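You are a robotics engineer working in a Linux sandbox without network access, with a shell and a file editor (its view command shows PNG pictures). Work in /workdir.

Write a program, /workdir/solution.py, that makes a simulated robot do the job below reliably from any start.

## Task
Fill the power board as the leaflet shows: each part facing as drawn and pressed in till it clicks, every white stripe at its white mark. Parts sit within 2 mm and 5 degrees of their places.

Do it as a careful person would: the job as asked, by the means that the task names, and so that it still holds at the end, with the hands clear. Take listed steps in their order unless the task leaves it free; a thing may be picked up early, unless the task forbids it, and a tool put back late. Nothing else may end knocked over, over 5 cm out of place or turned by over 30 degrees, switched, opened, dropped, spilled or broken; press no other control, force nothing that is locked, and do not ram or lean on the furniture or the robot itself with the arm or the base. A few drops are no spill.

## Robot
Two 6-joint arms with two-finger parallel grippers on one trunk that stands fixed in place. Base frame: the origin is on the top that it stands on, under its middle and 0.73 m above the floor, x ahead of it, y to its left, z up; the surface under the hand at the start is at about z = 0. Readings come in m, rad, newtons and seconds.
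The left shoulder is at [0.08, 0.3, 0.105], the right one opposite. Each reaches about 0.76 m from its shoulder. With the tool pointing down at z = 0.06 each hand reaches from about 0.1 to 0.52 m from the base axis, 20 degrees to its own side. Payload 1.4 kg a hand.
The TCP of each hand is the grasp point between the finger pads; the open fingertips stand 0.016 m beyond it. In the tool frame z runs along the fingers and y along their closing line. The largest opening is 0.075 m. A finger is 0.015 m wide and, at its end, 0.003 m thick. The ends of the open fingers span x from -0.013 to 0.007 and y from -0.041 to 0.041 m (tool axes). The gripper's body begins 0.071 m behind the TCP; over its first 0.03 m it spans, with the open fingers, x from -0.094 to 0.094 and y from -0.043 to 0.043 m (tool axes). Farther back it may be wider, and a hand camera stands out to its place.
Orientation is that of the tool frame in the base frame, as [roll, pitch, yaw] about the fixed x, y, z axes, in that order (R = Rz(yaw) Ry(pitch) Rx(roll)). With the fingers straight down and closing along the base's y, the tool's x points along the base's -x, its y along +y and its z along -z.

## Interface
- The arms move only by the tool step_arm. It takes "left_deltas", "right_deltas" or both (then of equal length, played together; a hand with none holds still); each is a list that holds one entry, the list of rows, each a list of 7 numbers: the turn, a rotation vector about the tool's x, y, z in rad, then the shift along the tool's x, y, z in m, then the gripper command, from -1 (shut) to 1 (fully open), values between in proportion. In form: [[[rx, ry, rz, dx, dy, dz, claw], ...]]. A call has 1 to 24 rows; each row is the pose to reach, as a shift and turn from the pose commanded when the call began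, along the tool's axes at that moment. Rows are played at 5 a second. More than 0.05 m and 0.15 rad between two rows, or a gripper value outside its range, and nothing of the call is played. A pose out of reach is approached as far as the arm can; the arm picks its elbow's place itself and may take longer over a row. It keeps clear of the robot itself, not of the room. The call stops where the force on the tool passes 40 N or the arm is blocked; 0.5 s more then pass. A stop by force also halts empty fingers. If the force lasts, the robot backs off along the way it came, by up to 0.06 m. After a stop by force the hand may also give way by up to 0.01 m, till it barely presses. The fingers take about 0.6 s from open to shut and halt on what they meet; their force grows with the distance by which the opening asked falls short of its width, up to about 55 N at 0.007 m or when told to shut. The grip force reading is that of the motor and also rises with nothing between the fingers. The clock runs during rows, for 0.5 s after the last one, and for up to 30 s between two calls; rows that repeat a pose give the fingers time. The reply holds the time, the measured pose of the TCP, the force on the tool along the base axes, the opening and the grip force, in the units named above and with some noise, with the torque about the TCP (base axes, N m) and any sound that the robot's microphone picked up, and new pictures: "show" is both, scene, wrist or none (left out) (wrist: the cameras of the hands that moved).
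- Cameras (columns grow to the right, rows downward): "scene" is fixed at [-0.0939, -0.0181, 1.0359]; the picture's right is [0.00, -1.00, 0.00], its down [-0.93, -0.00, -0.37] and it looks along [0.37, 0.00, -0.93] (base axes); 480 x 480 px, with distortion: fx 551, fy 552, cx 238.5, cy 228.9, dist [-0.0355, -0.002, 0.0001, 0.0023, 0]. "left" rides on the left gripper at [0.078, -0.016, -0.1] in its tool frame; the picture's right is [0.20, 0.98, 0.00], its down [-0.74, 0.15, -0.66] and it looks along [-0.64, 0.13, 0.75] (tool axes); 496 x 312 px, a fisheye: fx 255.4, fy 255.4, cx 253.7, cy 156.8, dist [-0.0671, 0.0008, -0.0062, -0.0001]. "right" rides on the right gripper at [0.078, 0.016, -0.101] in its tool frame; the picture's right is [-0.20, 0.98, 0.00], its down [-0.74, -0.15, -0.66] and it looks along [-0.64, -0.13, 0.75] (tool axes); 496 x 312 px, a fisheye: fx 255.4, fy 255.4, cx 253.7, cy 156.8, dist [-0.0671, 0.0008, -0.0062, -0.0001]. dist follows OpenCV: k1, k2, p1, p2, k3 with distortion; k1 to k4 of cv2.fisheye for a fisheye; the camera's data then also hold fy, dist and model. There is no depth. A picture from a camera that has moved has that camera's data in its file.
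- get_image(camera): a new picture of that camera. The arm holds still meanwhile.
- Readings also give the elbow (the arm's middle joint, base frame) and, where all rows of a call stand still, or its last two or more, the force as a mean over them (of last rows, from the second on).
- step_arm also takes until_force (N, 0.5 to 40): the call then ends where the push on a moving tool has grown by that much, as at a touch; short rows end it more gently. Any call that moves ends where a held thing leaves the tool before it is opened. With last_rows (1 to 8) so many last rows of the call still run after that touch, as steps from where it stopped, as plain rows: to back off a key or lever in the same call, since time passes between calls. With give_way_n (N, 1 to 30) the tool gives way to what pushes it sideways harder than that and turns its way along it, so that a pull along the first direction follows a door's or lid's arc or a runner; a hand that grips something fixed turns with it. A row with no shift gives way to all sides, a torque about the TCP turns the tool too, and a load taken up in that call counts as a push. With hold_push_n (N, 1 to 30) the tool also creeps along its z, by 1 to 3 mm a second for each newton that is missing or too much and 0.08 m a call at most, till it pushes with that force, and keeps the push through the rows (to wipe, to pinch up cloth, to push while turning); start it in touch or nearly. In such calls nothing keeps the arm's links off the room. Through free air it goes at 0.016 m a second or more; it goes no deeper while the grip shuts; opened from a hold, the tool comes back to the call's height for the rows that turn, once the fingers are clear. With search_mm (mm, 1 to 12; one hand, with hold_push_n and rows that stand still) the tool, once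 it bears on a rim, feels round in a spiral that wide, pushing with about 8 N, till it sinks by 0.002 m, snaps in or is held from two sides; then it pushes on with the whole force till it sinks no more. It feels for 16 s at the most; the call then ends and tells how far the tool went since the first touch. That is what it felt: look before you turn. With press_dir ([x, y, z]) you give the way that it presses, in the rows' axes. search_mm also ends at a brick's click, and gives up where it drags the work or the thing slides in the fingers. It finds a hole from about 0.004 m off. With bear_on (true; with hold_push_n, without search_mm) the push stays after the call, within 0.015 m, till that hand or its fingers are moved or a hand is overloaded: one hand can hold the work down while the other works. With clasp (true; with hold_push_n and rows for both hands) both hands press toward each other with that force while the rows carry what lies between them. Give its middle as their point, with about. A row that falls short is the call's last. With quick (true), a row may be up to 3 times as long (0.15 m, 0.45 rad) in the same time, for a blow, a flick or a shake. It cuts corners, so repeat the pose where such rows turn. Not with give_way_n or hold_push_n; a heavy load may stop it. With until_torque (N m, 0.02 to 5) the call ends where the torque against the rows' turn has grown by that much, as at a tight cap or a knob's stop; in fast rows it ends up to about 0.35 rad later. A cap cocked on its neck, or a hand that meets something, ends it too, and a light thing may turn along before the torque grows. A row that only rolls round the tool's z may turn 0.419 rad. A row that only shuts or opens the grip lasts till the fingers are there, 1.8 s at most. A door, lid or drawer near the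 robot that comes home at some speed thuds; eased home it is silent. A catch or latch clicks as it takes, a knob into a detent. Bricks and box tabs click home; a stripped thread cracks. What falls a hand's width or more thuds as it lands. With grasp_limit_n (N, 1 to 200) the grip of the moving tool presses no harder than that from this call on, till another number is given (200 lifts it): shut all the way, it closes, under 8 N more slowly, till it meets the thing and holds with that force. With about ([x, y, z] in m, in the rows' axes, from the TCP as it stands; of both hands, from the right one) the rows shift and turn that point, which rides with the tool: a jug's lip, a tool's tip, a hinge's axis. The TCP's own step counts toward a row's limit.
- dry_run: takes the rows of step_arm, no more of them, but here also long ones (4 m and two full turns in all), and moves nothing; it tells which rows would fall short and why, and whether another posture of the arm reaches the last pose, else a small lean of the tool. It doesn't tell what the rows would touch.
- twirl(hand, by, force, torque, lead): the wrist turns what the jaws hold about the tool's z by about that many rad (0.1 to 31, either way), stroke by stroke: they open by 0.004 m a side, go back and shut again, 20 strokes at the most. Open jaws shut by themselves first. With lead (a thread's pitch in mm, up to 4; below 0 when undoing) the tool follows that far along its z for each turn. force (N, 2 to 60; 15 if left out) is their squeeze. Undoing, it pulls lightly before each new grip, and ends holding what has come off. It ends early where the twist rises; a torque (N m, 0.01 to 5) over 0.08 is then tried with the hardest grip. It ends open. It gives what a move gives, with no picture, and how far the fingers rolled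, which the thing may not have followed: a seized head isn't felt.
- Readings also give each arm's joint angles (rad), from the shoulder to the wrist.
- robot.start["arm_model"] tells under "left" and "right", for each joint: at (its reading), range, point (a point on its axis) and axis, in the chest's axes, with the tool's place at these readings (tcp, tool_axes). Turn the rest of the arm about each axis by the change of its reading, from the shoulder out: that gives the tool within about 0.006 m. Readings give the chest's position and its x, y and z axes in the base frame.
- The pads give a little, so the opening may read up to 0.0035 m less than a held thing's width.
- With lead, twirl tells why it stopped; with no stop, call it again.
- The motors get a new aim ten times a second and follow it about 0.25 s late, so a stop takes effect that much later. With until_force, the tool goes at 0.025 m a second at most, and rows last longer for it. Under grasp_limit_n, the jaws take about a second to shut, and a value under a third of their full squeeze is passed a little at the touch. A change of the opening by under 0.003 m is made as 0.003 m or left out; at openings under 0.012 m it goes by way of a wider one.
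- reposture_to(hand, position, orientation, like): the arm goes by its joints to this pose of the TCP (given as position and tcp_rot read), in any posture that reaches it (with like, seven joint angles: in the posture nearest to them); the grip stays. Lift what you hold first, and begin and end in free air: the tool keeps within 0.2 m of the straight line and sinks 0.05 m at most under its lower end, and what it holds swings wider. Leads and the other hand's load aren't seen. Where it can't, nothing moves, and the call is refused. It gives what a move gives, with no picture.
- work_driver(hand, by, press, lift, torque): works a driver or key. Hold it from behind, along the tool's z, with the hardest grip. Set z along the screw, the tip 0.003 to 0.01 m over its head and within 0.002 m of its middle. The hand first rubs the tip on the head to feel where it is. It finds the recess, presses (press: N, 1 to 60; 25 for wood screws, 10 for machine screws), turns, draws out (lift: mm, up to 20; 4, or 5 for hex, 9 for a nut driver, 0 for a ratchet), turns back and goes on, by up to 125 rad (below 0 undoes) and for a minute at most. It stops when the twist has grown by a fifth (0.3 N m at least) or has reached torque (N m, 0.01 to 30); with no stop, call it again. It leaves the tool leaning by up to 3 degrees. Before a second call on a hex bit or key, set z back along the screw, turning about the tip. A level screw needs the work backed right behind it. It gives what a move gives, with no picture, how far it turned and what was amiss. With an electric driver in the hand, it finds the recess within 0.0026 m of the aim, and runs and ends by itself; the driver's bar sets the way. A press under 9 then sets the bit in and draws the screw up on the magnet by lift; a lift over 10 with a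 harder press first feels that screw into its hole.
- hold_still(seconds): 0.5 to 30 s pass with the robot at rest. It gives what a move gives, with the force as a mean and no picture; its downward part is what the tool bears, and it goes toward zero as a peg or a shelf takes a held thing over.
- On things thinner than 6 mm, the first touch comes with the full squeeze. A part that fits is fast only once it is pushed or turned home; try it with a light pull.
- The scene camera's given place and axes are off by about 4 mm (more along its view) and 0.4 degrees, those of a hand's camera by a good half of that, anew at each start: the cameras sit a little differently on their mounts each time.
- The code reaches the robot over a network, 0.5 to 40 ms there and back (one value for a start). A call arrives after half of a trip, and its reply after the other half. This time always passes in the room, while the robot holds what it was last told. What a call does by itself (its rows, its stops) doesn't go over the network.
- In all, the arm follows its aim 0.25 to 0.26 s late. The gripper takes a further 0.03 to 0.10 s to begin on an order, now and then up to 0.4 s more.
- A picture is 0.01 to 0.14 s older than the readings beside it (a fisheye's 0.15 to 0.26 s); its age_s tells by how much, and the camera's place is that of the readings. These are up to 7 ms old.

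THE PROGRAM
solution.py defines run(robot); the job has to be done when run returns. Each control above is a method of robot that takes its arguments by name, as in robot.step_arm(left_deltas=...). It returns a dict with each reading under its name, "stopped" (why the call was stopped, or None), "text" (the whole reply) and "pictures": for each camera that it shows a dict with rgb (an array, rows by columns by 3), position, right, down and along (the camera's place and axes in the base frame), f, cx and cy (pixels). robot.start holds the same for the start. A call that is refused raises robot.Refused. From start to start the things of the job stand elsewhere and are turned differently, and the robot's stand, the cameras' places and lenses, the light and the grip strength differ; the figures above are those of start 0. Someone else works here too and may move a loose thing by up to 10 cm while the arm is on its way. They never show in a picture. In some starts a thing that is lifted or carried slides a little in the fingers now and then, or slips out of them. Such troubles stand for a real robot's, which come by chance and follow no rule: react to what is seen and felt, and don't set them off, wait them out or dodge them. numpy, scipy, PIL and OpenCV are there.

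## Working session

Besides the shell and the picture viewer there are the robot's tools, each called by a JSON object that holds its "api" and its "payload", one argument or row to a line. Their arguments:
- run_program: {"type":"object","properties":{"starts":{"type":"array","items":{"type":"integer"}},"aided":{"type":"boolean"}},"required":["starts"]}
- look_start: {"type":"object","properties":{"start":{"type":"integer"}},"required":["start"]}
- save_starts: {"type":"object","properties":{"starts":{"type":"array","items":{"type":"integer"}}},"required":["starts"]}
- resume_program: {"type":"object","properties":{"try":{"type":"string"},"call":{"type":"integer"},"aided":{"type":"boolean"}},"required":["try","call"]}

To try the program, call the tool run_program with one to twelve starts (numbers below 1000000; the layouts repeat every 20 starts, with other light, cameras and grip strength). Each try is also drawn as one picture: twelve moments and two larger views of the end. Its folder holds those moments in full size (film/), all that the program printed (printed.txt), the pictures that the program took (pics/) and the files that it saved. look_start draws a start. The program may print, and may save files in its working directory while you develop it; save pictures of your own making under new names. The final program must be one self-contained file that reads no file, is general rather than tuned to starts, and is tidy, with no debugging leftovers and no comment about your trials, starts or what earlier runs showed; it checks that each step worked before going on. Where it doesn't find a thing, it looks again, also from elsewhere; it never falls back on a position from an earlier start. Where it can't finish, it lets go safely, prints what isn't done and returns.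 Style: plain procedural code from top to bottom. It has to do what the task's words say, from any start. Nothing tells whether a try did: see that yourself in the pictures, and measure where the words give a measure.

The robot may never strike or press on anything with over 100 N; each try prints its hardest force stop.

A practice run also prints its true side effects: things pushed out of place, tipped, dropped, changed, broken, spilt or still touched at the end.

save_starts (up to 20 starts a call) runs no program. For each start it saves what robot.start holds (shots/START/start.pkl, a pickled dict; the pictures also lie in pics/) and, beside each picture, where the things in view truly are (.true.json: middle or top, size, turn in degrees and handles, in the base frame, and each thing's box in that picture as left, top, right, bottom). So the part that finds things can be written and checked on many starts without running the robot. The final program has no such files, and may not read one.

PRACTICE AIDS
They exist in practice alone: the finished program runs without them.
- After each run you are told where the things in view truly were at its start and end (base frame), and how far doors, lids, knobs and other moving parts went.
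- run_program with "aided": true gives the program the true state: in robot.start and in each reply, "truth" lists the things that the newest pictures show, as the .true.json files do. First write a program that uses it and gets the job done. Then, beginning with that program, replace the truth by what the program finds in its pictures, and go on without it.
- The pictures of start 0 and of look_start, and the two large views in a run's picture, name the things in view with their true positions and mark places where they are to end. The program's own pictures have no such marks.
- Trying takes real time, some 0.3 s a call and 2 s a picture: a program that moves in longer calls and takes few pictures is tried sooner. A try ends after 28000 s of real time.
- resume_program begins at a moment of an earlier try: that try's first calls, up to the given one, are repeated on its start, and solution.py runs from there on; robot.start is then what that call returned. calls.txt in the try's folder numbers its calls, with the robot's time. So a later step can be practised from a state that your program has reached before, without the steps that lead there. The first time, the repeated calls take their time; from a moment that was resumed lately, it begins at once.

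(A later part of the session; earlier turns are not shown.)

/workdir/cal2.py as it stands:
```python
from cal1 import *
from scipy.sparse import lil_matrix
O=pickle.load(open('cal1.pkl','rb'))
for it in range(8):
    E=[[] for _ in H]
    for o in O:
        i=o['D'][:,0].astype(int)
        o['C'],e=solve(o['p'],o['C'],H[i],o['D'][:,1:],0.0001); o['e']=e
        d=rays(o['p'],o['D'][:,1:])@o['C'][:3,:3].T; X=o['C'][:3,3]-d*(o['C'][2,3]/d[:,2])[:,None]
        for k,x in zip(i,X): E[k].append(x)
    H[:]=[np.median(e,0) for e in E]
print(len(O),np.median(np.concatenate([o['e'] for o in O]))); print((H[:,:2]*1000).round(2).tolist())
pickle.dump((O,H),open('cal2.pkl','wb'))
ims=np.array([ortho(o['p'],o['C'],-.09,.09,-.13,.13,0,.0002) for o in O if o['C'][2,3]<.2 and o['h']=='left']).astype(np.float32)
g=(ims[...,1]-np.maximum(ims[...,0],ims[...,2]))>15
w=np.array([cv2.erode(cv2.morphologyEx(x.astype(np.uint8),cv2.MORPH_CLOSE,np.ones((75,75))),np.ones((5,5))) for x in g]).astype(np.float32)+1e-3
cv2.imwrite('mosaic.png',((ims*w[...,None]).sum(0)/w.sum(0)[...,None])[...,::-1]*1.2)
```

```bash
cd /workdir && cat src/60_handling.py
```

```text
# ---------------------------------------------------------------- handling

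def parked(hand):
    return joints_for(hand, pose(turn(0.3 * SIDE[hand] * Z) @ turn(-0.3 * Y) @ np.diag([-1, 1, -1]), [0.3, 0.42 * SIDE[hand], 0.17]))


def park(hand):
    return abs(true_joints(hand) - parked(hand)).max() < 0.06 or travel(hand, parked(hand), rest=1)


def reach(hand, G):
    """Brings the hand to the pose G, and the other arm out of its way."""
    goal, other = joints_for(hand, G), OTHER[hand]
    if not within_limits(goal, 0):
        return False
    if ball_distance(body_balls(hand, goal), body_balls(other, true_joints(other))) < 0.07:
        park(other)
    return travel(hand, goal) or (park(other) and travel(hand, goal)) or (park(hand) and travel(hand, goal))


def pose_over(hand, G, way):
    """A pose some centimetres from G along the way, leant and set outward if need be, from which the arm can travel freely."""
    outward = unit((G[:3, 3] - shoulder(hand)) * [1, 1, 0])
    height, lean, out = grid(np.arange(0.02, 0.1, 0.01), np.array([0, 0.1, 0.2, 0.3, -0.15, -0.3]), np.array([0, 0.4]))
    poses = pose(Rotation.from_rotvec(lean[:, None] * np.cross(outward, Z)).as_matrix() @ G[:3, :3],
                 G[:3, 3] + height[:, None] * (way + out[:, None] * outward))
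    q = joints_for(hand, poses)
    worth = np.minimum(clearance(hand, q, all_blocks()), 0.022) - 0.02 * abs(lean) - 0.015 * out - 0.1 * abs(height - 0.05)
    return poses[np.where(within_limits(q, 0.03), worth, -1).argmax()]


def back_away(hand, way, distance=0.015):
    """Draws the hand straight back a little, and then on into free air."""
    G = true_tool(hand)
    glide(hand, shift(distance * way) @ G, 0.006, 0)
    glide(hand, pose_over(hand, G, way), rest=0)


def steering(view):
    """What takes a pose as a hand's picture has it into the pose to command."""
    return true_tool(view.hand) @ inverse(tool_in(view, view.hand))


def hold(hand, thing, T):
    thing.hand, thing.pose, now.held[hand], now.gripped[hand] = hand, inverse(T), thing, width_of(hand)


def let_go(hand, wider):
    thing, now.held[hand] = now.held[hand], None
    if thing.hand == hand:
        thing.hand, thing.pose, thing.clearness = None, inverse(board_pose()) @ pose_of(thing), None
    grip(hand, min(now.gripped[hand] + 0.002 + wider, WIDEST))


def close_on(hand, grasp, opening):
    """Shuts the fingers, and opens them again unless they have come to the width of the grasp."""
    if -0.005 < grip(hand, 0) - grasp.width < 0.002:
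        return True
    grip(hand, opening)
    return False


def differs(thing, A, B, distance, angle):
    """Whether two poses of a thing lie farther apart than this."""
    return np.linalg.norm(carry(A, thing.model.middle) - carry(B, thing.model.middle)) > distance or np.linalg.norm(gap(A, B)[:3]) > angle


def pick(hand, thing, grasp):
    """Takes the thing up. Gives None where it does not lie as planned, else whether the grasp worked."""
    planned, back_out = pose_of(thing), -grasp.G[:3, 2]
    park(OTHER[hand])
    grip(hand, grasp.opening)
    if not reach(hand, pose_over(hand, planned @ grasp.approach, unit(Z + back_out))):
        return False
    for back in (0.025, 0.004):
        view = look(hand)
        check_things(view, thing)
        outline = min(pose_of(thing) @ flips_of(thing.kind), key=lambda P: np.linalg.norm(gap(P, planned)[:3]))
        flipped = differs(thing, planned, pose_of(thing), 1, 0.5) and not thing.fumbles
        if thing.clearness is None or flipped or differs(thing, planned, outline, 0.008, 0.17):
            if back < 0.01:
                back_away(hand, back_out)
            return None
        G = steering(view) @ outline @ grasp.approach
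        if glide(hand, G @ shift(-back * Z)):
            back_away(hand, back_out)
            return False
        settle(hand, G @ shift(-back * Z), 0.0015)
    glide(hand, G, free=False)
    if not close_on(hand, grasp, grasp.opening):
        back_away(hand, back_out)
        return False
    hold(hand, thing, inverse(pose_of(thing)) @ outline @ grasp.T)
    back_away(hand, Z)
    hold_look(hand, 1.3)
    return True


def hand_over(giver, thing, way):
    """Passes the thing to the other hand. Gives None where it does not sit as planned, else whether the new grasp worked."""
    taker, planned, opening = OTHER[giver], thing.pose, min(way.take.width + 0.014, WIDEST)
    grip(taker, opening)
    if not (reach(giver, way.P @ inverse(thing.pose)) and travel(taker, joints_for(taker, pose_of(thing) @ way.take.T @ shift(-0.045 * Z)))):
        return False
    hold_look(giver)
    for back in (0.022, 0):
        view = look(taker)
        score, P = refit([view], thing, spread_about(thing.model, pose_of(thing), 0.03, 0.003), True)
        if differs(thing, planned, thing.pose, 0.005, 0.14) or score < 0.1:
            glide(taker, true_tool(taker) @ shift(-0.025 * Z), rest=0)
            return None if score >= 0.1 else False
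        G = steering(view) @ P @ way.take.T @ shift(-back * Z)
        glide(taker, G)
        settle(taker, G, 0.0012)
    if not close_on(taker, way.take, opening):
        glide(taker, true_tool(taker) @ shift(-0.045 * Z), rest=0)
        hold_look(giver, 1.3)
        return False
    hold(taker, thing, way.take.T)
    let_go(giver, 0.009)
    glide(giver, true_tool(giver) @ shift(-0.05 * Z), rest=0)
    glide(taker, true_tool(taker) @ shift(-0.03 * Z))
    hold_look(taker)
    return True


def shove(hand, thing, plan):
    """Sets the shut fingertips behind the part or on it, and moves it along the bench."""
    planned, load = middle_of(thing), -4 * Z * plan.on_top
    park(OTHER[hand])
    grip(hand, 0)
    if reach(hand, pose_over(hand, plan.G, Z)):
        for height in (0.025, 0.004 * plan.on_top):
            view = look(hand)
            check_things(view, thing)
            G = steering(view) @ shift(middle_of(thing) - planned) @ plan.G
            glide(hand, shift(height * Z) @ G)
            settle(hand, shift(height * Z) @ G, 0.0015)
        J = jacobian(hand, true_joints(hand), shift(G[:3, 3] + 0.016 * G[:3, 2]))[3:]
        start, end = (shift(J / STIFFNESS @ J.T @ (load + pull * unit(plan.way)) + load / 2000 + pull * plan.way) @ G for pull in (0, 1))
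        path = joints_for(hand, np.r_[[start], line(start, end)])
        if np.isfinite(path).all():
            follow(hand, path, 0.004, 0.07, 2, free=False)
            moved = (true_tool(hand) - G)[:3, 3] * [1, 1, 0] - 0.004 * unit(plan.way)
            thing.pose = inverse(board_pose()) @ shift(moved * (0.5 if plan.on_top else 1)) @ pose_of(thing)
        back_away(hand, Z)
    grip(hand, 0.03)


def put_down(hand):
    """Lays the held thing on the freest piece of bench that the hand can reach."""
    thing, blocks = now.held[hand], all_blocks()
    x, y, lean, roll = grid(np.arange(0.16, 0.45, 0.03), SIDE[hand] * np.arange(0, 0.36, 0.03), np.array([-0.4, 0, 0.4]), np.arange(-2, 3) * 0.7)
    R = turns(2, np.arctan2(y - shoulder(hand)[1], x - shoulder(hand)[0]) + roll) @ turns(1, lean) @ np.diag([-1, 1, -1])
    low = np.r_[carry(thing.pose, thing.model.corners), hand_balls(hand, width_of(hand))[:, :3] + 0.002 * Z]
    G = pose(R, np.stack([x, y, 0.001 - (R[:, 2] @ low.T).min(1)], -1))
    G = G[reachable(hand, G, 0.03, 0.1)]
    room = np.minimum(clearance(hand, joints_for(hand, G), blocks[1:]), 0.04) - 0.5 * carry(G @ thing.pose, thing.model.middle[None])[:, 0, 2]
    for k in np.argsort(-room)[:4]:
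        if reach(hand, pose_over(hand, G[k], Z)):
            glide(hand, G[k], 0.008, free=False)
            break
    let_go(hand, 0.014)
    back_away(hand, Z)


# ---------------------------------------------------------------- pressing parts home

def seat_of(kind):
    """The height over its place at which a part stands when it misses, its play along x and y, and its pins' reach."""
    reach = {"control card": 27, "rectifier": 19}.get(kind, 16)
    return np.array([*{"fuse": (7, 2.5, 1), "control card": (7.4, 0.9, 1)}.get(kind, (4.7, 1.1, 1.1)), reach]) * MM


def back_off(hand, G, point):
    """A small change of every joint that lifts the point by 4 mm and otherwise only turns the tool about it."""
    twists = now.chance.normal(size=(1500, 3)) * 0.023
    steps = np.linalg.solve(jacobian(hand, joints_for(hand, G), shift(point)), np.c_[twists, np.tile(0.004 * Z, (len(twists), 1))].T).T
    stirred = np.minimum(abs(steps) / [0.011, 0.018, 0.018, 0.018, 0.018, 0.018], 1).min(1)
    return steps[(stirred - 6 * np.linalg.norm(twists, axis=1) - (steps[:, 1] > 0) - 1.0 * ~within_limits(joints_for(hand, G) + steps, 0.015)).argmax()]


def peck(hand, G, point, step):
    """Sets the tool down lightly at the pose G. Each joint comes in from the same side every time, so friction errs alike."""
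    q, way = joints_for(hand, G), -np.sign(step)
    ahead, back = (leads(hand, q, sign * way) + sign * way * BACKLASH for sign in (1, -1))
    up = np.eye(6)[1] * -0.003 / np.hypot(*(point - shoulder(hand))[:2])
    hover = q - joint_errors(hand, q) + up + ahead
    rows = [hover - ahead + step + back] * 2 + [*np.linspace(hover + step, hover, 4), hover, hover, *[hover - k * up for k in (1, 2, 3.2, 3.2)]]
    now.strained[hand] = True
    return play({hand: np.clip(rows, LIMITS[:, 0] + 0.003, LIMITS[:, 1] - 0.003)})


def sight_errors(thing, view):
    """Draws of how far (x, y, z, heading) a held part may truly be from where its hand's camera sees it."""
    ray = unit(carry(pose_in(view, thing), thing.model.middle) - view.camera[:3, 3])
    across = 0.00035 if view.marks >= 6 else 0.0007
    draws = now.chance.normal(size=(2000, 4)) * [across, across, across, 0.025 if thing.kind == "capacitor" else 0.008]
    draws[:, :3] += (0.0004 if view.paired else 0.001) * now.chance.normal(size=(2000, 1)) * ray
    return draws * np.where(np.arange(2000) % 5 == 0, 2.5, 1)[:, None]


def best_aim(kind, errors, misses):
    """Where to set the part down next (x, y, z, heading), given where it has come to stand without entering."""
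    touch, play_x, play_y, arm = seat_of(kind)

    def astray(v):
        return np.hypot(v[..., 0] / play_x, v[..., 1] / play_y) + abs(v[..., 3]) * arm / play_x

    weights = np.ones(len(errors))
    for miss in misses:
        weights *= 1 - 0.8 / (1 + astray(miss + errors) ** 8)
    if misses and kind != "fuse":
        weights *= np.exp(-0.5 * ((np.median([miss[2] for miss in misses]) + errors[:, 2] - touch) / 0.0003) ** 2) + 0.01
    weights /= weights.sum()
    aims = -np.r_[[weights @ errors], errors[now.chance.choice(len(errors), 100, p=weights)]]
    return aims[(np.exp(-0.5 * (astray(aims[:, None] + errors) / 1.2) ** 2) @ weights).argmax()]


def offset_from(place, view):
    """How far (x, y, z, heading) a hand's picture has the held part from its place."""
    return gap(place_pose(place), pose_in(view, now.held[view.hand]))[[3, 4, 5, 2]]


def press(hand, point, stands=lambda: False, twist=0):
    """Pushes ever harder at the point till the part clicks, unless it proves under a mild push to stand on its pins.
    A twist turns it to and fro meanwhile. Tells whether it clicked."""
    clicks, height = now.clicks, true_tool(hand)[2, 3]
    for force, turned in [(7, 0), (12, 0), (17, 0), (22, 0)] + [(22, k * twist) for k in (1, -2, 1) if twist] + [(26, 0), (30, 0), (34, 0)]:
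        if push(hand, point, force, turned) or now.clicks > clicks or height - true_tool(hand)[2, 3] > 0.018 or (force == 12 and stands()):
            break
    push(hand, point, 0)
    return now.clicks > clicks


def press_on_top(hand, thing):
    """Lets go of the fuse on its clips and pushes it home with the shut fingertips. Tells whether it clicked."""
    let_go(hand, 0.006)
    glide(hand, shift(0.016 * Z) @ true_tool(hand), 0.006, 0)
    grip(hand, 0)
    view = look(hand)
    score, P = refit([view], thing, spread_about(thing.model, pose_of(thing), 0.03, 0.002))
    R, top = true_tool(hand)[:3, :3], carry(steering(view) @ P, thing.model.middle) + 0.005 * Z
    G = pose(R, top - R @ (PAD + 0.008 * Z))
    if score < 0.2:
        return False
    glide(hand, shift(0.004 * Z) @ G)
    settle(hand, shift(0.004 * Z) @ G, 0.0015)
    glide(hand, shift(-0.002 * Z) @ G, 0.004, free=False)
    return press(hand, top)


def seek_and_press(hand, thing, place, view):
    """Sets the held part down on its place, again and again, till it enters and can be pressed home.
    Gives None where it has slid too far in the fingers, else whether it clicked."""
    (touch, play_x, play_y, _), watched, planned, clicks = seat_of(thing.kind), view.paired, thing.pose, now.clicks
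    steer, errors, misses, bias = steering(view), sight_errors(thing, view), [], np.zeros(4)
    step = back_off(hand, true_tool(hand), pose_of(thing)[:3, 3])
    for tries in range(1, 9):
        aim = best_aim(thing.kind, errors, misses)
        P = steer @ place_pose(place) @ pose(turn((aim - bias)[3] * Z), (aim - bias)[:3] + (THROAT if thing.kind == "fuse" else touch) * Z)
        if not within_limits(joints_for(hand, P @ inverse(thing.pose)), 0) or peck(hand, P @ inverse(thing.pose), P[:3, 3], step):
            break
        view = hold_look(hand, 0.5, watched)
        landed = offset_from(place, view)
        if now.clicks > clicks or view.score < 0.1:
            break
        if differs(thing, planned, thing.pose, 0.006, 0.2):
            return None
        if thing.kind == "fuse":
            if abs(landed[0]) < play_x and abs(landed[1]) < play_y and landed[2] < touch + 0.001:
                return press_on_top(hand, thing)
        elif np.hypot(*(landed - aim)[:2]) < 0.003:
            standing = max(landed[2] - 0.0009, touch - 0.0022)
            if press(hand, pose_of(thing)[:3, 3], lambda: offset_from(place, hold_look(hand, 0.5, watched))[2] > standing, 0.07 * (thing.kind == "capacitor")):
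                break
        misses.append(landed)
        bias += np.clip(landed - aim, [-0.003, -0.003, 0, -0.05], [0.003, 0.003, 0, 0.05]) * max(0.9 / tries, 0.35)
        glide(hand, shift(max(touch + aim[2] + 0.005 - landed[2], 0.003) * Z) @ true_tool(hand), 0.004, 0)
        if not now.sure[hand]:
            glide(hand, shift(0.01 * Z) @ true_tool(hand), 0.004, 0)
            set_aim(hand)
    return now.clicks > clicks


def insert(hand, thing, place, grasp):
    """Brings the held part over its place and presses it home. Gives None where it does not sit in the fingers as planned, else whether it clicked."""
    thing.pose = thing.pose @ inverse(grasp.same)
    planned, over = thing.pose, shift((seat_of(thing.kind)[0] + 0.008) * Z) @ place_pose(place)
    if not reach(hand, pose_over(hand, over @ inverse(thing.pose), Z)):
        return False
    view = hold_look(hand)
    if differs(thing, planned, thing.pose, 0.004, 0.15):
        return None
    glide(hand, steering(view) @ over @ inverse(thing.pose))
    watched = watch(OTHER[hand], thing)
    if not watched:
        park(OTHER[hand])
    view = hold_look(hand, 1, watched)
    clicked = None if differs(thing, planned, thing.pose, 0.006, 0.2) else seek_and_press(hand, thing, place, view)
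    if clicked:
        if thing.hand:
            let_go(hand, 0.007)
        thing.place, thing.pose = place, inverse(board_pose()) @ place_pose(place)
    back_away(hand, Z)
    return clicked
```

```bash
cd /workdir && cat src/45_looking.py src/47_finding.py
```

```text
# ---------------------------------------------------------------- keeping track of things by sight

@cache
def flips_of(kind):
    """The turns, end for end and about the upright axis, that leave a part's outline much as it is."""
    if kind == "fuse" or kind not in GRIPS:
        return np.eye(4)[None]
    count, middle = {"capacitor": 36, "choke": 1}.get(kind, 2), np.array(GRIPS[kind][-1][2]) * MM
    over, spin = grid((0, np.pi), np.arange(count) * 2 * np.pi / count)
    return shift(middle) @ pose(turns(0, over) @ turns(2, spin)) @ shift(-middle)


def best_flip(views, thing, P):
    """Adds what the pictures tell to the odds of each flip of the thing. Gives the likeliest flip, and the pose that goes with it."""
    flips, model = flips_of(thing.kind), thing.model
    poses = P @ flips
    if 1 < len(flips) <= 4:
        poses = [best_near(views, model, M, spread_about(model, M, 0.03, 0.0015), 3, 60) for M in poses]
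    odds = 0.7 * thing.odds + [sum(marking_score(view, model, M) + pin_score(view, model, M) for view in views) for M in poses]
    k = (odds + 0.5 * (np.arange(len(odds)) == 0) * (len(odds) <= 4)).argmax()
    order = np.einsum("aij,bij->ab", (flips[k] @ flips)[:, :3, :3], flips[:, :3, :3]).argmax(1)
    thing.odds = np.maximum(odds[order] - odds[k], -7)
    return flips[k], poses[k]


def refit(views, thing, spread, flip=False):
    """The likeness and the pose of a thing near where it is expected, or farther off if it shows much better there.
    With flip, it may prove to lie the other way round."""
    for view in views:
        view.depth = depth_image(view, view.balls, blocks_in(view, thing))
    expected = pose_in(views[0], thing)
    near, far = best_near(views, thing.model, expected, 1.5 * spread, pull=0.012), best_near(views, thing.model, expected, 9 * spread, 6)
    P, spread = (far, 9 * spread) if np.diff(joint_likeness(views, thing.model, np.array([near, far])))[0] > 0.25 else (near, spread)
    if flip and len(thing.odds) > 1:
        F, P = best_flip(views, thing, P)
        thing.pose, expected, spread = thing.pose @ F, expected @ F, carry_nudge(F) @ spread @ carry_nudge(F).T
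    P = fit_edges(views, thing.model, expected, spread, P)
    return joint_likeness(views, thing.model, P[None])[0], P


def between_pads(thing):
    """The pose of a held thing, set square and central between the pads."""
    across = thing.pose[1, :3]
    axis = abs(across).argmax()
    round_about = {"capacitor": 2, "fuse": 1}.get(thing.kind, axis)
    closing = np.eye(3)[axis] * np.sign(across[axis]) if axis == round_about else unit(across * (np.arange(3) != round_about))
    middle = np.array(next((grip for grip in GRIPS[thing.kind] if grip[0] == axis), GRIPS[thing.kind][0])[2]) * MM
    P = shift(PAD) @ pose(turn(np.cross(thing.pose[:3, :3] @ closing, Y))) @ shift(-PAD) @ thing.pose
    return shift(-carry(P, middle)[1] * Y) @ P


def hold_look(hand, doubt=1, watched=False):
    """Looks how the held thing sits in the fingers, also with the other hand's camera if that watches it. Gives the hand's own picture."""
    thing, views = now.held[hand], [look(name) for name in (hand, OTHER[hand])[:1 + watched]]
    view, views = views[0], views[:1] + [second for second in views[1:] if second.marks >= 4]
    if doubt >= 1:
        thing.pose = between_pads(thing)
    spread = spread_about(thing.model, thing.pose, (0.02, 0.07 * doubt, 0.02), (0.0025 * doubt, 0.0007, 0.0025 * doubt))
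    spread[2, 2] += 0.08 ** 2 * (thing.kind == "capacitor")
    (view.score, P), view.paired = refit(views, thing, spread, doubt >= 1), len(views) > 1
    noise = doubt < 1 and not view.paired and not differs(thing, pose_in(view, thing), P, 0.0015, 0.06)
    thing.pose = thing.pose @ nudge(gap(pose_in(view, thing), P) * (0.25 if noise else 1))
    return view


def lose(thing):
    """Notes that a thing is no longer where it was thought to be."""
    now.lost.append(middle_of(thing))
    now.things = [other for other in now.things if other is not thing]


def check_things(view, wanted):
    """Fits the wanted thing and its loose neighbours anew. One that shows badly or has moved much has to be examined again."""
    for thing in [t for t in now.things if t.place is None and t.kind in GRIPS and np.linalg.norm(middle_of(t) - middle_of(wanted)) < 0.09]:
        view.depth = depth_image(view, view.balls, blocks_in(view, thing))
        before = pose_of(thing)
        if likeness(view, thing.model, before[None])[1][0] > (0.15 if thing is wanted else 0.6):
            score, P = refit([view], thing, spread_about(thing.model, before, (0.03, 0.03, 0.08), (0.004, 0.004, 0.001)), thing is wanted)
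            if score < 0.45 * min(thing.clearness or 0.6, 0.8) or differs(thing, before, P, 0.009, 4):
                thing.clearness = None
            else:
                thing.pose = inverse(board_pose()) @ P


# ---------------------------------------------------------------- surveying the bench

def bench_spots(wide, step=0.025):
    """Points all over the part of the bench on which things can lie."""
    spots = np.stack(grid(np.arange(0.07, 0.58, step), now.errors[1] + np.arange(-wide, wide + 0.01, step), [0.015]), -1)
    return spots[block_distances(np.c_[spots + 0.03 * Z, np.zeros(len(spots))], fixed_blocks()) > 0]


def view_quality(hand, cameras, spots):
    """How well the hand's camera would show each spot from each pose, were nothing but its own gripper in the way."""
    seen = carry(inverse(cameras), spots)
    ranges = np.linalg.norm(seen, axis=-1)
    clear = sample(now.clear[hand], project(now.lens[hand], seen), cv2.INTER_NEAREST)
    return clear * np.minimum(0.24 / ranges, 1) ** 2 * np.clip((cameras[:, 2:3, 3] - spots[:, 2]) / ranges * 1.5 - 0.3, 0, 1)


def outlooks(hand, targets, lines, other):
    """Tool poses at which one of the lines in the camera's frame ends at its target, and the arm is clear of all things and of the other arm's balls."""
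    count, chance, mount = len(targets), now.chance, camera_mount(hand)
    R = turns(2, np.arctan2(targets[:, 1] - shoulder(hand)[1], targets[:, 0] - shoulder(hand)[0]) + chance.uniform(-0.5, 0.5, count)) \
        @ turns(0, chance.uniform(-0.8, 0.8, count)) @ turns(1, chance.uniform(-1, 0.8, count)) @ np.diag([-1, 1, -1]) @ turns(2, chance.uniform(-1.9, 1.9, count))
    G = pose(R, targets - (R @ carry(mount, lines)[..., None])[..., 0])
    G = G[within_limits(joints_for(hand, G), 0.1)][:count // 10]
    return G[clearance(hand, joints_for(hand, G), all_blocks(), other) > 0.024] if len(G) else G


def vantage(hand, spots, needs, earlier=(), near=0.2):
    """A tool pose from which the camera sees most of what is needed, unlike the earlier postures, and how much that is."""
    lines = unit([0, -0.3, 1]) * now.chance.uniform(near, 1.6 * near, (4000, 1))
    G = outlooks(hand, spots[now.chance.choice(len(spots), len(lines), p=needs / needs.sum())], lines, body_balls(OTHER[hand], parked(OTHER[hand])))
    if len(G) == 0:
        return None, 0
    worth = view_quality(hand, G @ camera_mount(hand), spots) @ needs
    for before in earlier:
        worth *= 1 - 0.8 * np.exp(-((joints_for(hand, G) - before) ** 2).sum(1) / 1.2 ** 2)
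    return G[worth.argmax()], worth.max()


def unhidden(eyes, points, balls, blocks):
    """For each eye and point, whether none of the balls and blocks stands between the two."""
    probes = points[:, None] + unit(eyes[:, None] - points)[:, :, None] * np.arange(0.003, 0.12, 0.009)[:, None]
    probes = np.concatenate([probes, np.full(probes.shape[:-1] + (1,), 0.001)], -1)
    return np.array([(ball_distance(some, balls) > 0) & (block_distances(some, blocks).min(1) > 0) for some in probes])


def watch(hand, thing):
    """Brings the free hand's camera to where it sees the board, and the held thing from another side than its holder. Tells whether it is there."""
    holder, tool, middle = thing.hand, true_tool(thing.hand), middle_of(thing)
    taken = [body_balls(holder, q) for q in (true_joints(holder), joints_for(holder, pose_over(holder, tool, Z))) if np.isfinite(q).all()]
    lines = unit(now.chance.uniform([-0.7, -0.5, 1], [0.7, -0.1, 1], (30000, 3))) * now.chance.uniform(0.16, 0.3, (30000, 1))
    G = outlooks(hand, np.tile(middle, (len(lines), 1)), lines, np.concatenate(taken))[:200]
    if len(G) == 0:
        return False
    cameras, points = G @ camera_mount(hand), carry(pose_of(thing), thing.model.edge[::len(thing.model.edge) // 25])
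    eyes, balls = cameras[:, :3, 3] - middle, np.r_[arm_balls(holder, true_joints(holder)), move_balls(tool, hand_balls(holder, width_of(holder)))]
    marks = carry(board_pose(), np.array(MARKS)[::3] * [MM, MM, 0] + 0.002 * Z)
    shown = [(view_quality(hand, cameras, spots) * unhidden(cameras[:, :3, 3], spots, balls, all_blocks())).mean(1) for spots in (points, marks)]
    across = np.linalg.norm(np.cross(unit(eyes), unit((tool @ camera_mount(holder))[:3, 3] - middle)), axis=1)
    worth = shown[0] * np.sqrt(shown[1]) * across ** 3 / np.linalg.norm(eyes, axis=1)
    return any(travel(hand, joints_for(hand, G[k])) for k in np.argsort(-worth)[:3] if worth[k] > 0)


def find_board():
    """Finds the board roughly in the fixed camera's picture. Tells whether it is there."""
    view = look("scene")
    match, camera = print_search(view, inverse(board_pose()) @ view.camera, 300, np.arange(-3, 4) * 0.04, [0])
    board = view.camera @ inverse(camera)
    now.first_errors[:4] = *board[:2, 3], BOARD_TOP, np.arctan2(board[1, 0], board[0, 0])
    set_errors(now.first_errors)
    now.scene = register(view, camera, np.diag([0.008] * 3 + [0.008] * 3) ** 2)[0] if match > 0.5 else None
    return match > 0.5


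def learn_arm(hand):
    """Looks at the board from several sides to learn how the arm and its camera err. Tells whether it has seen the board."""
    marks, earlier, views = carry(board_pose(), np.array(MARKS) * [MM, MM, 0]), [], []
    for _ in range(9):
        G = vantage(hand, marks, np.ones(len(marks)), earlier)[0]
        if G is not None and reach(hand, G):
            earlier.append(true_joints(hand))
            view = look(hand)
            views += [Record(lens=view.lens, grey=view.grey)] * (view.marks >= 18)
        if len(views) == 5:
            find_fingertips(hand, views)
            break
    return len(views) > 1


def sweep(spots, needs, most):
    """Looks at the spots from one place after another, and gives the pictures one by one."""
    for _ in range(most):
        choices = [(*vantage(hand, spots, needs + 1e-6), hand) for hand in HANDS]
        G, worth, hand = max(choices, key=lambda choice: choice[1])
        if G is None:
            continue
        quality = view_quality(hand, (G @ camera_mount(hand))[None], spots)[0]
        needs *= 1 - 0.4 * quality
        park(OTHER[hand])
        if reach(hand, G):
            view = look(hand)
            view.depth = depth_image(view, view.balls, foot_blocks())
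            needs *= 1 - 0.9 * quality * in_sight(view, carry(inverse(view.camera), spots))[1]
            yield view


# ---------------------------------------------------------------- finding the things

# What gives each thing away: its paints, their height over the ground (mm), and how much fine pattern counts. The most striking come first.
CUES = {"pink pad": (["pink"], 12, 0), "grey pad": (["slate"], 12, 0), "relay": (["blue"], 11, 0), "terminal block": (["orange"], 11, 0),
        "control card": (["red"], 10, 0), "choke": (["winding"], 11, 0.5), "capacitor": (["navy"], 22, 0),
        "transformer": (["yellow", "black"], 22, 0), "rectifier": (["metal"], 18, 1), "fuse": (["cream"], 7, 1)}

# While things are missing, the arms keep this high over the whole bench.
UNSEEN = block(np.eye(4), (50, -700, 0), (600, 700, 55))


def on_ground(spots):
    """The spots, set on the bench or on the pad or board that is there."""
    tops = [(board_pose(), (0.079, 0.121), BOARD_TOP)] + [(pose_of(t), t.model.high[:2], 0.012) for t in now.things if t.kind not in GRIPS]
    return np.c_[spots[:, :2], np.max([top * (abs(carry(inverse(P), spots)[:, :2]) < half).all(1) for P, half, top in tops], 0)]


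def sharpness(view, spots):
    """The pixels of the spots, and how well the picture shows each."""
    points = carry(inverse(view.camera), spots)
    pixels, seen = in_sight(view, points)
    return pixels, seen * np.minimum(0.25 / np.linalg.norm(points, axis=1), 1.3) ** 2


def hemmed_in(points):
    """From 0 to 1, how hard the points lie against a fixture, whose edges can look like a part."""
    return np.clip((0.007 - block_distances(np.insert(points + 0.003 * Z, 3, 0, -1), fixed_blocks()[1:])) / 0.004, 0, 1)


def hints(views, kind):
    """The spots at which the pictures agree most on a patch of this thing's paints, the likeliest first."""
    step, (paints, height, pattern), size = 0.004, CUES[kind], model_of(kind).size
    xs, ys = np.arange(0.02, 0.66, step), now.errors[1] + np.arange(-0.46, 0.46, step)
    spots = on_ground(np.stack(grid(xs, ys, [0]), -1)) * [1, 1, kind in GRIPS]
    sums = np.zeros((2, len(spots)))
    for view in views:
        pixels, weight = sharpness(view, spots + height * MM * Z)
        sums += [weight * sample(np.max([paint_fit(view, paint) for paint in paints], 0) + pattern * view.busy, pixels), weight]
    radii = np.array([0.17, 0.45] if kind in GRIPS else [0.25, 0.9]) * size / step
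    near, far = ((total - 0.1) / (weight + 0.1) for total, weight in (ndimage.gaussian_filter(sums.reshape(2, len(xs), -1), (0, r, r)) for r in radii))
    worth = (near - 0.5 * far).ravel() - 9 * (block_distances(np.c_[spots + height * MM * Z, np.zeros(len(spots))], all_blocks()) < -0.001)
    tops = np.flatnonzero((worth == ndimage.maximum_filter(worth.reshape(len(xs), -1), int(0.5 * size / step) + 1).ravel()) & (worth > 0))
    tops = tops[hemmed_in(spots[tops] + height * MM * Z) < 1] if len(tops) else tops
    return spots[tops[np.argsort(-worth[tops])]]


def resting_turns(kind):
    """The ways in which a thing can lie."""
    if kind == "fuse" or kind not in GRIPS:
        return np.eye(3)[None]
    if kind == "capacitor":
        return np.concatenate([turns(0, np.pi / 2) @ turns(2, np.arange(8) * np.pi / 4), turns(0, np.array([0, np.pi]))])
    tips = {"transformer": (-139, 139, -92, 92), "choke": (-95, 95)}.get(kind, (-90, 90))
    return np.concatenate([turns(1, np.radians([*tips, 0, 180])), turns(0, np.radians([90, -90]))])


def resting_poses(kind, spots):
    """A thing's poses for every rest and heading, with its middle over each of the spots."""
    model, rests = model_of(kind), resting_turns(kind)
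    r, heading, s = grid(np.arange(len(rests)), np.arange(12 if len(rests) == 1 else 24) * np.pi / 12, np.arange(len(spots)))
    body = model.corners[model.corners[:, 2] >= 0] - model.middle
    R = turns(2, heading) @ rests[r]
    return pose(R, spots[s] - R @ model.middle - (rests[:, 2] @ body.T).min(1)[r, None] * Z)


def usual_rest(kind, P):
    """A little more likeness for poses in which a thing lies on its broad side."""
    return 0.07 * (abs(P[..., 2, 2]) < 0.5 if kind == "capacitor" else abs(P[..., 2, 0]) > 0.55)


def sunken(model, P):
    """By how much more than 3 mm a thing at each of the poses would reach into the bench."""
    return np.maximum(-0.003 - carry(P, model.corners[model.corners[:, 2] >= 0])[..., 2].min(-1), 0)


def locate(views, kind, spot, earlier=()):
    """The likeness and the pose of a thing that lies near the spot, flat or leaning on something."""
    model, found = model_of(kind), []
    step = max(0.12 * model.size, 0.005) if kind in GRIPS else 0.015
    steps = np.arange(-2, 3) * step if kind not in GRIPS or kind == "control card" else np.arange(-1, 2) * step
    poses = resting_poses(kind, spot + np.stack(grid(steps, steps, [0]), -1))
    scores = np.concatenate([joint_likeness(views, model, some, 4) for some in np.array_split(poses, len(poses) // 1000 + 1)]) + usual_rest(kind, poses)
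    starts = list(earlier)
    for _ in range(5):
        starts.append(poses[scores.argmax()])
        scores[np.einsum("nij,ij->n", poses[:, :3, :3], starts[-1][:3, :3]) > 2.7] -= 0.3
    for P in starts:
        P = best_near(views, model, P, spread_about(model, P, (0.003, 0.003, 0.12), (0.6 * step, 0.6 * step, 0.001)), 4, 80)
        found.append((joint_likeness(views, model, P[None])[0] + usual_rest(kind, P), P))
    for _, P in sorted(found, key=lambda pair: -pair[0])[:3 * (kind in GRIPS)]:
        P = best_near(views, model, P, spread_about(model, P, (0.15, 0.15, 0.08), 0.003), 5, 100)
        found.append((joint_likeness(views, model, P[None])[0] + usual_rest(kind, P) - 0.05 - 40 * sunken(model, P), P))
    return max(((score - 0.3 * hemmed_in(carry(P, model.middle[None]))[0], P) for score, P in found), key=lambda pair: pair[0])


def best_views(views, kind, spot):
    """The few pictures that show the most of a thing at the spot."""
    around = spot + CUES[kind][1] * MM * Z + np.stack(grid((-1, 0, 1), (-1, 0, 1), [0]), -1) * 0.25 * model_of(kind).size
    worth = np.array([sharpness(view, around)[1].mean() for view in views])
    return [views[k] for k in np.argsort(-worth)[:4] if worth[k] >= 0.25 * worth.max()]


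def missing(kind):
    return max(sum(name == kind for name, _ in PLACES), 1) - sum(thing.kind == kind for thing in now.things)


def settle_on(thing, views, P):
    """Gives a loose thing the pose P, or that flip of it which its markings speak for. Parts mostly lie front down."""
    poses = P @ flips_of(thing.kind)
    thing.odds = 2.0 * (poses[:, 2, 0] > 0.3) * (thing.kind != "capacitor") - 2000 * sunken(thing.model, poses)
    thing.pose = inverse(board_pose()) @ best_flip(views, thing, P)[1]


def refute(thing):
    """Notes that what was taken for a thing has not proved to be one."""
    now.phantoms.append((thing.kind, middle_of(thing)))
    lose(thing)


def times_refuted(kind, spot):
    return sum(name == kind and np.linalg.norm((where - spot)[:2]) < 0.025 for name, where in now.phantoms)


def find_things(views):
    """Adds to the known things those that are missing and show in the pictures."""
    for view in views:
        view.depth = depth_image(view, view.balls, fixed_blocks()[1:] + blocks_in(view))
    for kind in filter(missing, CUES):
        found = []
        for rank, spot in enumerate(hints(views, kind)[:missing(kind) + (6 if kind == "fuse" else 1 + bool(now.phantoms))]):
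            seen = best_views(views, kind, spot)
            score, P = locate(seen, kind, spot)
            found.append((score - 0.03 * max(rank + 1 - missing(kind), 0), P, seen, times_refuted(kind, spot)))
        for score, P, seen, _ in sorted(found, key=lambda candidate: 0.2 * candidate[3] - candidate[0]):
            thing, taken = new_thing(kind, P), [b for other in now.things if other.kind in GRIPS for b in thing_blocks(other, pose_of(other))]
            if missing(kind) and score > 0.35 and block_distances(np.r_[middle_of(thing), 0.003][None], taken)[0] > 0:
                settle_on(thing, seen, P)
                now.things.append(thing)
                for view in views:
                    view.depth = np.minimum(view.depth, depth_image(view, view.balls[:0], thing_blocks(thing, pose_of(thing))))
        for view in views:
            view.fits.clear()


def search(most, around=(), wide=0.37):
    """Takes that many pictures of the bench, chiefly round the given points, and finds the missing things in them."""
    now.unseen, spots = [UNSEEN], bench_spots(wide)
    needs = sum(np.exp(-((spots - point) ** 2).sum(1) / 0.1 ** 2) for point in around) if len(around) else np.ones(len(spots))
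    for hand in HANDS:
        park(hand)
    views = [look("scene"), *sweep(spots, needs, most)]
    now.unseen = []
    find_things(views)


def examine(thing):
    """Looks at a loose thing from two sides and fits it anew, or notes that it is not there."""
    spot, earlier, views, score = middle_of(thing), [], [], 0
    for hand in [HANDS[int(spot[1] < 0)]] * 4 + [HANDS[int(spot[1] >= 0)]] * 2:
        G = vantage(hand, spot[None], np.ones(1), earlier, 0.14)[0] if len(views) < 2 else None
        if G is not None and reach(hand, G):
            earlier.append(true_joints(hand))
            view = look(hand)
            view.depth = depth_image(view, view.balls, fixed_blocks()[1:] + blocks_in(view, thing))
            views += [view] * int(likeness(view, thing.model, pose_of(thing)[None])[1][0] > 0.6)
    if views:
        score, P = locate(views, thing.kind, on_ground(spot[None])[0], [pose_of(thing)])
    if score > max(0.45 - 0.05 * times_refuted(thing.kind, spot), 0.3):
        thing.clearness = score
        settle_on(thing, views, P)
    else:
        refute(thing)
```

```bash
cd /workdir && sed -n '60,172p' src/10_board.py; cat drv.py; cat /tmp/cal.py; cat /tmp/cal2.py
```

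```text
        fill(rectangle(x, y, 2.4, dy), (120, 150, 130))
    for x, y in HOLES:
        fill(arc(x, y, 2.9), (175, 178, 175))
        fill(arc(x, y, 1.45), (25, 25, 25))
    for side in (-1, 1):
        fill(rectangle(0, side * 114, 60, 6.5), (120, 124, 130))
    fill(rectangle(-8, -66, 5, 31), (190, 186, 170))
    return cv2.resize(image, None, fx=1 / fine, fy=1 / fine, interpolation=cv2.INTER_AREA).astype(np.float32)


def print_marks():
    """Middle and half width of the places of the print that are matched in pictures."""
    corners = [(x + i * dx, y + j * dy) for x, y, dx, dy in OUTLINES for i in (-1, 1) for j in (-1, 1) if y + j * dy < 100]
    wedges = [(x - r, y + j * w) for x, y in CIRCLES for r, w in ((21.5, 9), (12, 4)) for j in (-1, 1)]
    crossings = [(x + 6 * i, y + 17.5 * j) for x, y in CIRCLES for i in (-1, 1) for j in (-1, 1)]
    others = [(-23.5, 75), (7, 40), (-2, -20), (-34, 68), (-34, 54), (-42, -76), (-60, -50), (16, -47), (16, -75), (-7, 36)]
    return [(x, y, 4) for x, y in HOLES + corners + wedges] + [(x, y, 6) for x, y in crossings + others]


PRINT, MARKS = draw_print(), print_marks()
PRINT_GREY = PRINT[..., :2].mean(-1)


def from_above(lens, image, camera, span, step):
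    """The image as it lies on the plane z = 0 of the frame in which the camera's pose is given."""
    rows, columns = np.round(2 * np.array(span) / step).astype(int)
    xs, ys = np.meshgrid(*[top - step * (4 * np.arange(-1, n // 4 + 2) + 1.5) for top, n in zip(span, (rows, columns))], indexing="ij")
    pixels = project(lens, carry(inverse(camera), np.stack([xs, ys, 0 * xs], -1).reshape(-1, 3) * MM)).reshape(xs.shape + (2,))
    return cv2.remap(image, cv2.resize(pixels.astype(np.float32), None, fx=4, fy=4)[4:rows + 4, 4:columns + 4], None, cv2.INTER_LINEAR)


def greenness(rgb):
    return np.clip((rgb[..., 1] - np.maximum(rgb[..., 0], rgb[..., 2])) / (rgb[..., 1] + 10), -0.05, 0.3)


def print_search(view, camera, reach, headings, heights):
    """The camera's pose over the board at which the green of the picture best matches the board, and that match."""
    wanted = cv2.resize(greenness(PRINT), None, fx=0.25, fy=0.25, interpolation=cv2.INTER_AREA)
    green, best = cv2.GaussianBlur(greenness(view.rgb), (0, 0), 0.7), (-1, camera)
    for heading, height in zip(*grid(headings, heights)):
        trial = pose(turn(heading * Z), height * Z) @ camera
        match = cv2.matchTemplate(from_above(view.lens, green, trial, PRINT_SPAN + reach, 2), wanted, cv2.TM_CCOEFF_NORMED)
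        if match.max() > best[0]:
            cell = np.unravel_index(match.argmax(), match.shape)
            best = match.max(), shift(np.r_[2 * np.array(cell) - reach, 0] * MM) @ trial
    return best


def print_matches(view, camera, reach):
    """Marks of the print that are found within reach (mm) of where they are expected: points, pixels, quality."""
    above = from_above(view.lens, view.grey, camera, PRINT_SPAN, PRINT_STEP)
    free = from_above(view.lens, view.free, camera, PRINT_SPAN, PRINT_STEP)
    w, found = int(reach / PRINT_STEP), []
    for x, y, half in MARKS:
        r, c, h = *np.round((PRINT_SPAN - (x, y)) / PRINT_STEP).astype(int), int(half / PRINT_STEP)
        point = np.r_[PRINT_SPAN - np.array([r, c]) * PRINT_STEP, 0] * MM
        line = camera[:3, 3] - point
        grain = np.linalg.norm(line) / view.lens["f"] / (PRINT_STEP * MM) / np.sqrt(max(unit(line)[2], 0.01))
        if min(r, c) < h + w or free[r - h:r + h + 1, c - h:c + h + 1].min() < 0.9 or grain > 6:
            continue
        patch = cv2.GaussianBlur(PRINT_GREY[r - h - 6:r + h + 7, c - h - 6:c + h + 7], (0, 0), 0.65 * grain)[6:-6, 6:-6]
        match = cv2.matchTemplate(above[r - h - w:r + h + w + 1, c - h - w:c + h + w + 1], patch, cv2.TM_CCOEFF_NORMED)
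        i, j = np.unravel_index(match.argmax(), match.shape)
        if match[i, j] > 0.75 and 0 < i < match.shape[0] - 1 and 0 < j < match.shape[1] - 1:
            off = np.array([i - w + peak(*match[i - 1:i + 2, j]), j - w + peak(*match[i, j - 1:j + 2]), 0])
            found.append([*point, *project(view.lens, carry(inverse(camera), point - off * PRINT_STEP * MM)), match[i, j]])
    found = np.array(found).reshape(-1, 6)
    return found[:, :3], found[:, 3:5], found[:, 5]


def peak(before, at, after):
    """Where the top of a parabola through three values lies."""
    return (before - after) / (2 * (before + after - 2 * at) - 1e-9)


def fit_camera(lens, camera, spread, points, pixels, quality):
    """The camera's pose from matched points and an expected pose; the points' information, their pull and their number."""
    fitted, trust = camera, np.linalg.inv(spread)
    noise = 0.12 + 1.2 * (1 - quality)
    for tolerance in (1000, 30, 12, 8, 5, 3, 2, 2, 2):
        seen = carry(inverse(fitted), points)
        miss = (pixels - project(lens, seen)) / noise[:, None]
        weight = 1 / (1 + (miss ** 2).sum(1) / tolerance ** 2) ** 2
        J = -pixel_jacobian(lens, seen) @ motion_jacobian(seen) / noise[:, None, None]
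        told = np.einsum("n,nai,naj->ij", weight, J, J)
        pull = np.einsum("n,nai,na->i", weight, J, miss)
        fitted = fitted @ nudge(np.linalg.solve(told + trust, pull + trust @ gap(fitted, camera)))
    return fitted, told, trust @ gap(camera, fitted), int((weight > 0.3).sum())


def register(view, camera, spread):
    """Fits the camera's pose over the board to the print, from an expected pose with the given covariance."""
    J = motion_jacobian(inverse(camera)[:3, 3])
    doubt = np.sqrt(np.trace(J @ spread @ J.T)) / MM
    best, starts, reaches, leeway = (camera, np.zeros((6, 6)), np.zeros(6), 0), [camera], (3.5, 1.5) if doubt < 2.2 else (6.5, 3, 1.5), spread
    if (from_above(view.lens, greenness(view.rgb), camera, PRINT_SPAN, 4) > 0.12).mean() < (0.15 if doubt > 4 else 0.02):
        return best
    if doubt > 4:
        reach = 2 * int(min(doubt + 4, 25))
        found = print_search(view, camera, reach, np.arange(-2, 3) * reach / 1200, np.array([-1, 0, 1]) * reach / 4000)[1]
        around = np.array([(0, 0, 0), (1, 1, 0), (-1, -1, 0), (1, -1, 0), (-1, 1, 0)]) * 0.006
        starts = [shift(step) @ start for step in around for start in (found, camera)]
        reaches, leeway = (6, 4, 2.5, 1.5), np.diag([0.06] * 3 + [0.02] * 3) ** 2
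    for start in starts:
        result = (start,)
        for reach in reaches:
            result = fit_camera(view.lens, start, leeway, *print_matches(view, result[0], reach))
        miss = gap(camera, result[0])
        if result[3] > best[3] and miss @ np.linalg.solve(spread, miss) < 150 and (doubt <= 4 or result[3] >= 18):
            best = result
        if best[3] >= 30:
            break
    return best
import sys; sys.path.insert(0,'/workdir')
from dev import *
def run(robot):
  try:
    begin(robot); STATE.B=true_board(robot.start['truth'])
    print(get_ready(),*STATE.log,now.reading['t'])
    for place in range(12):
        if now.reading['t']>1900: break
        STATE.limit=now.reading['t']+400
        try: ok=fill(place)
        except Overtime: ok=False
        for h in HANDS:
            if now.held[h]: put_down(h)
    clear_away(); verdict()
  except Exception: print(traceback.format_exc()[-900:])
  usage()
from offl import *
import sys,itertools
for run in sys.argv[1:]:
  V=list(itertools.islice(stream(f"runs/{run.replace('_','_start')}/views.pkl"),32))
  for i,v in enumerate(V):
    if v['hand']=='scene' or (i>16 and v['marks']<10): continue
    e=v['errors']; a=e[ARM_ERRORS[v['hand']]]
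    print(i,v['hand'],v['marks'],v['tag'][:9],'B',mm(e[:4]),'j',mm(a[:6],0),'cam',mm(a[6:12],0),'sag',mm(a[12:16],0),'base',mm(a[16:],0),'q',v['q'].round(1))
from offl import *
import sys,itertools,fake
run=sys.argv[1]
V=list(itertools.islice(stream(f"runs/{run.replace('_','_start')}/views.pkl"),60))
begin(fake.Robot(0))
for h in HANDS:
    v=next(v for v in V if v['hand']==h); set_errors(v['errors']); now.mount[h]=inverse(v['tool'])@v['camera']@inverse(nudge(v['errors'][ARM_ERRORS[h]][6:12]))
now.first_errors,now.first_spread=usual_errors(); now.first_errors[:4]=V[0]['errors'][:4]; now.first_errors[:4]=[.35,.1,.021,0]
S=[]
for i,d in enumerate(V):
    if d['hand']=='scene': continue
    v=revive(d); v.free=np.float32(depth_image(v,v.balls,[])>5); cam=inverse(d['board'])@d['camera']
    f,told,pull,m=register(v,cam,np.diag([.04]*3+[.015]*3)**2)
    if m>=18: S.append(Record(i=i,hand=d['hand'],q=d['q'],camera=f,told=told,pull=pull,marks=m)); print(i,d['hand'][0],d['marks'],m,mm(gap(cam,f),0),d['t'])
for drop in ([],[6],[7]):
  now.sights=[s for s in S if s.i not in drop]; set_errors(now.first_errors)
  for _ in range(3): calibrate()
  print('drop',drop,mm(now.errors[:4]),mm(now.errors[ARM_ERRORS['right']],0))
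  print(*[f"{s.i}{mm(gap(expected_camera(s.hand,s.q)[0],s.camera),0)}".replace(' ','') for s in S if s.hand=='right'])
```

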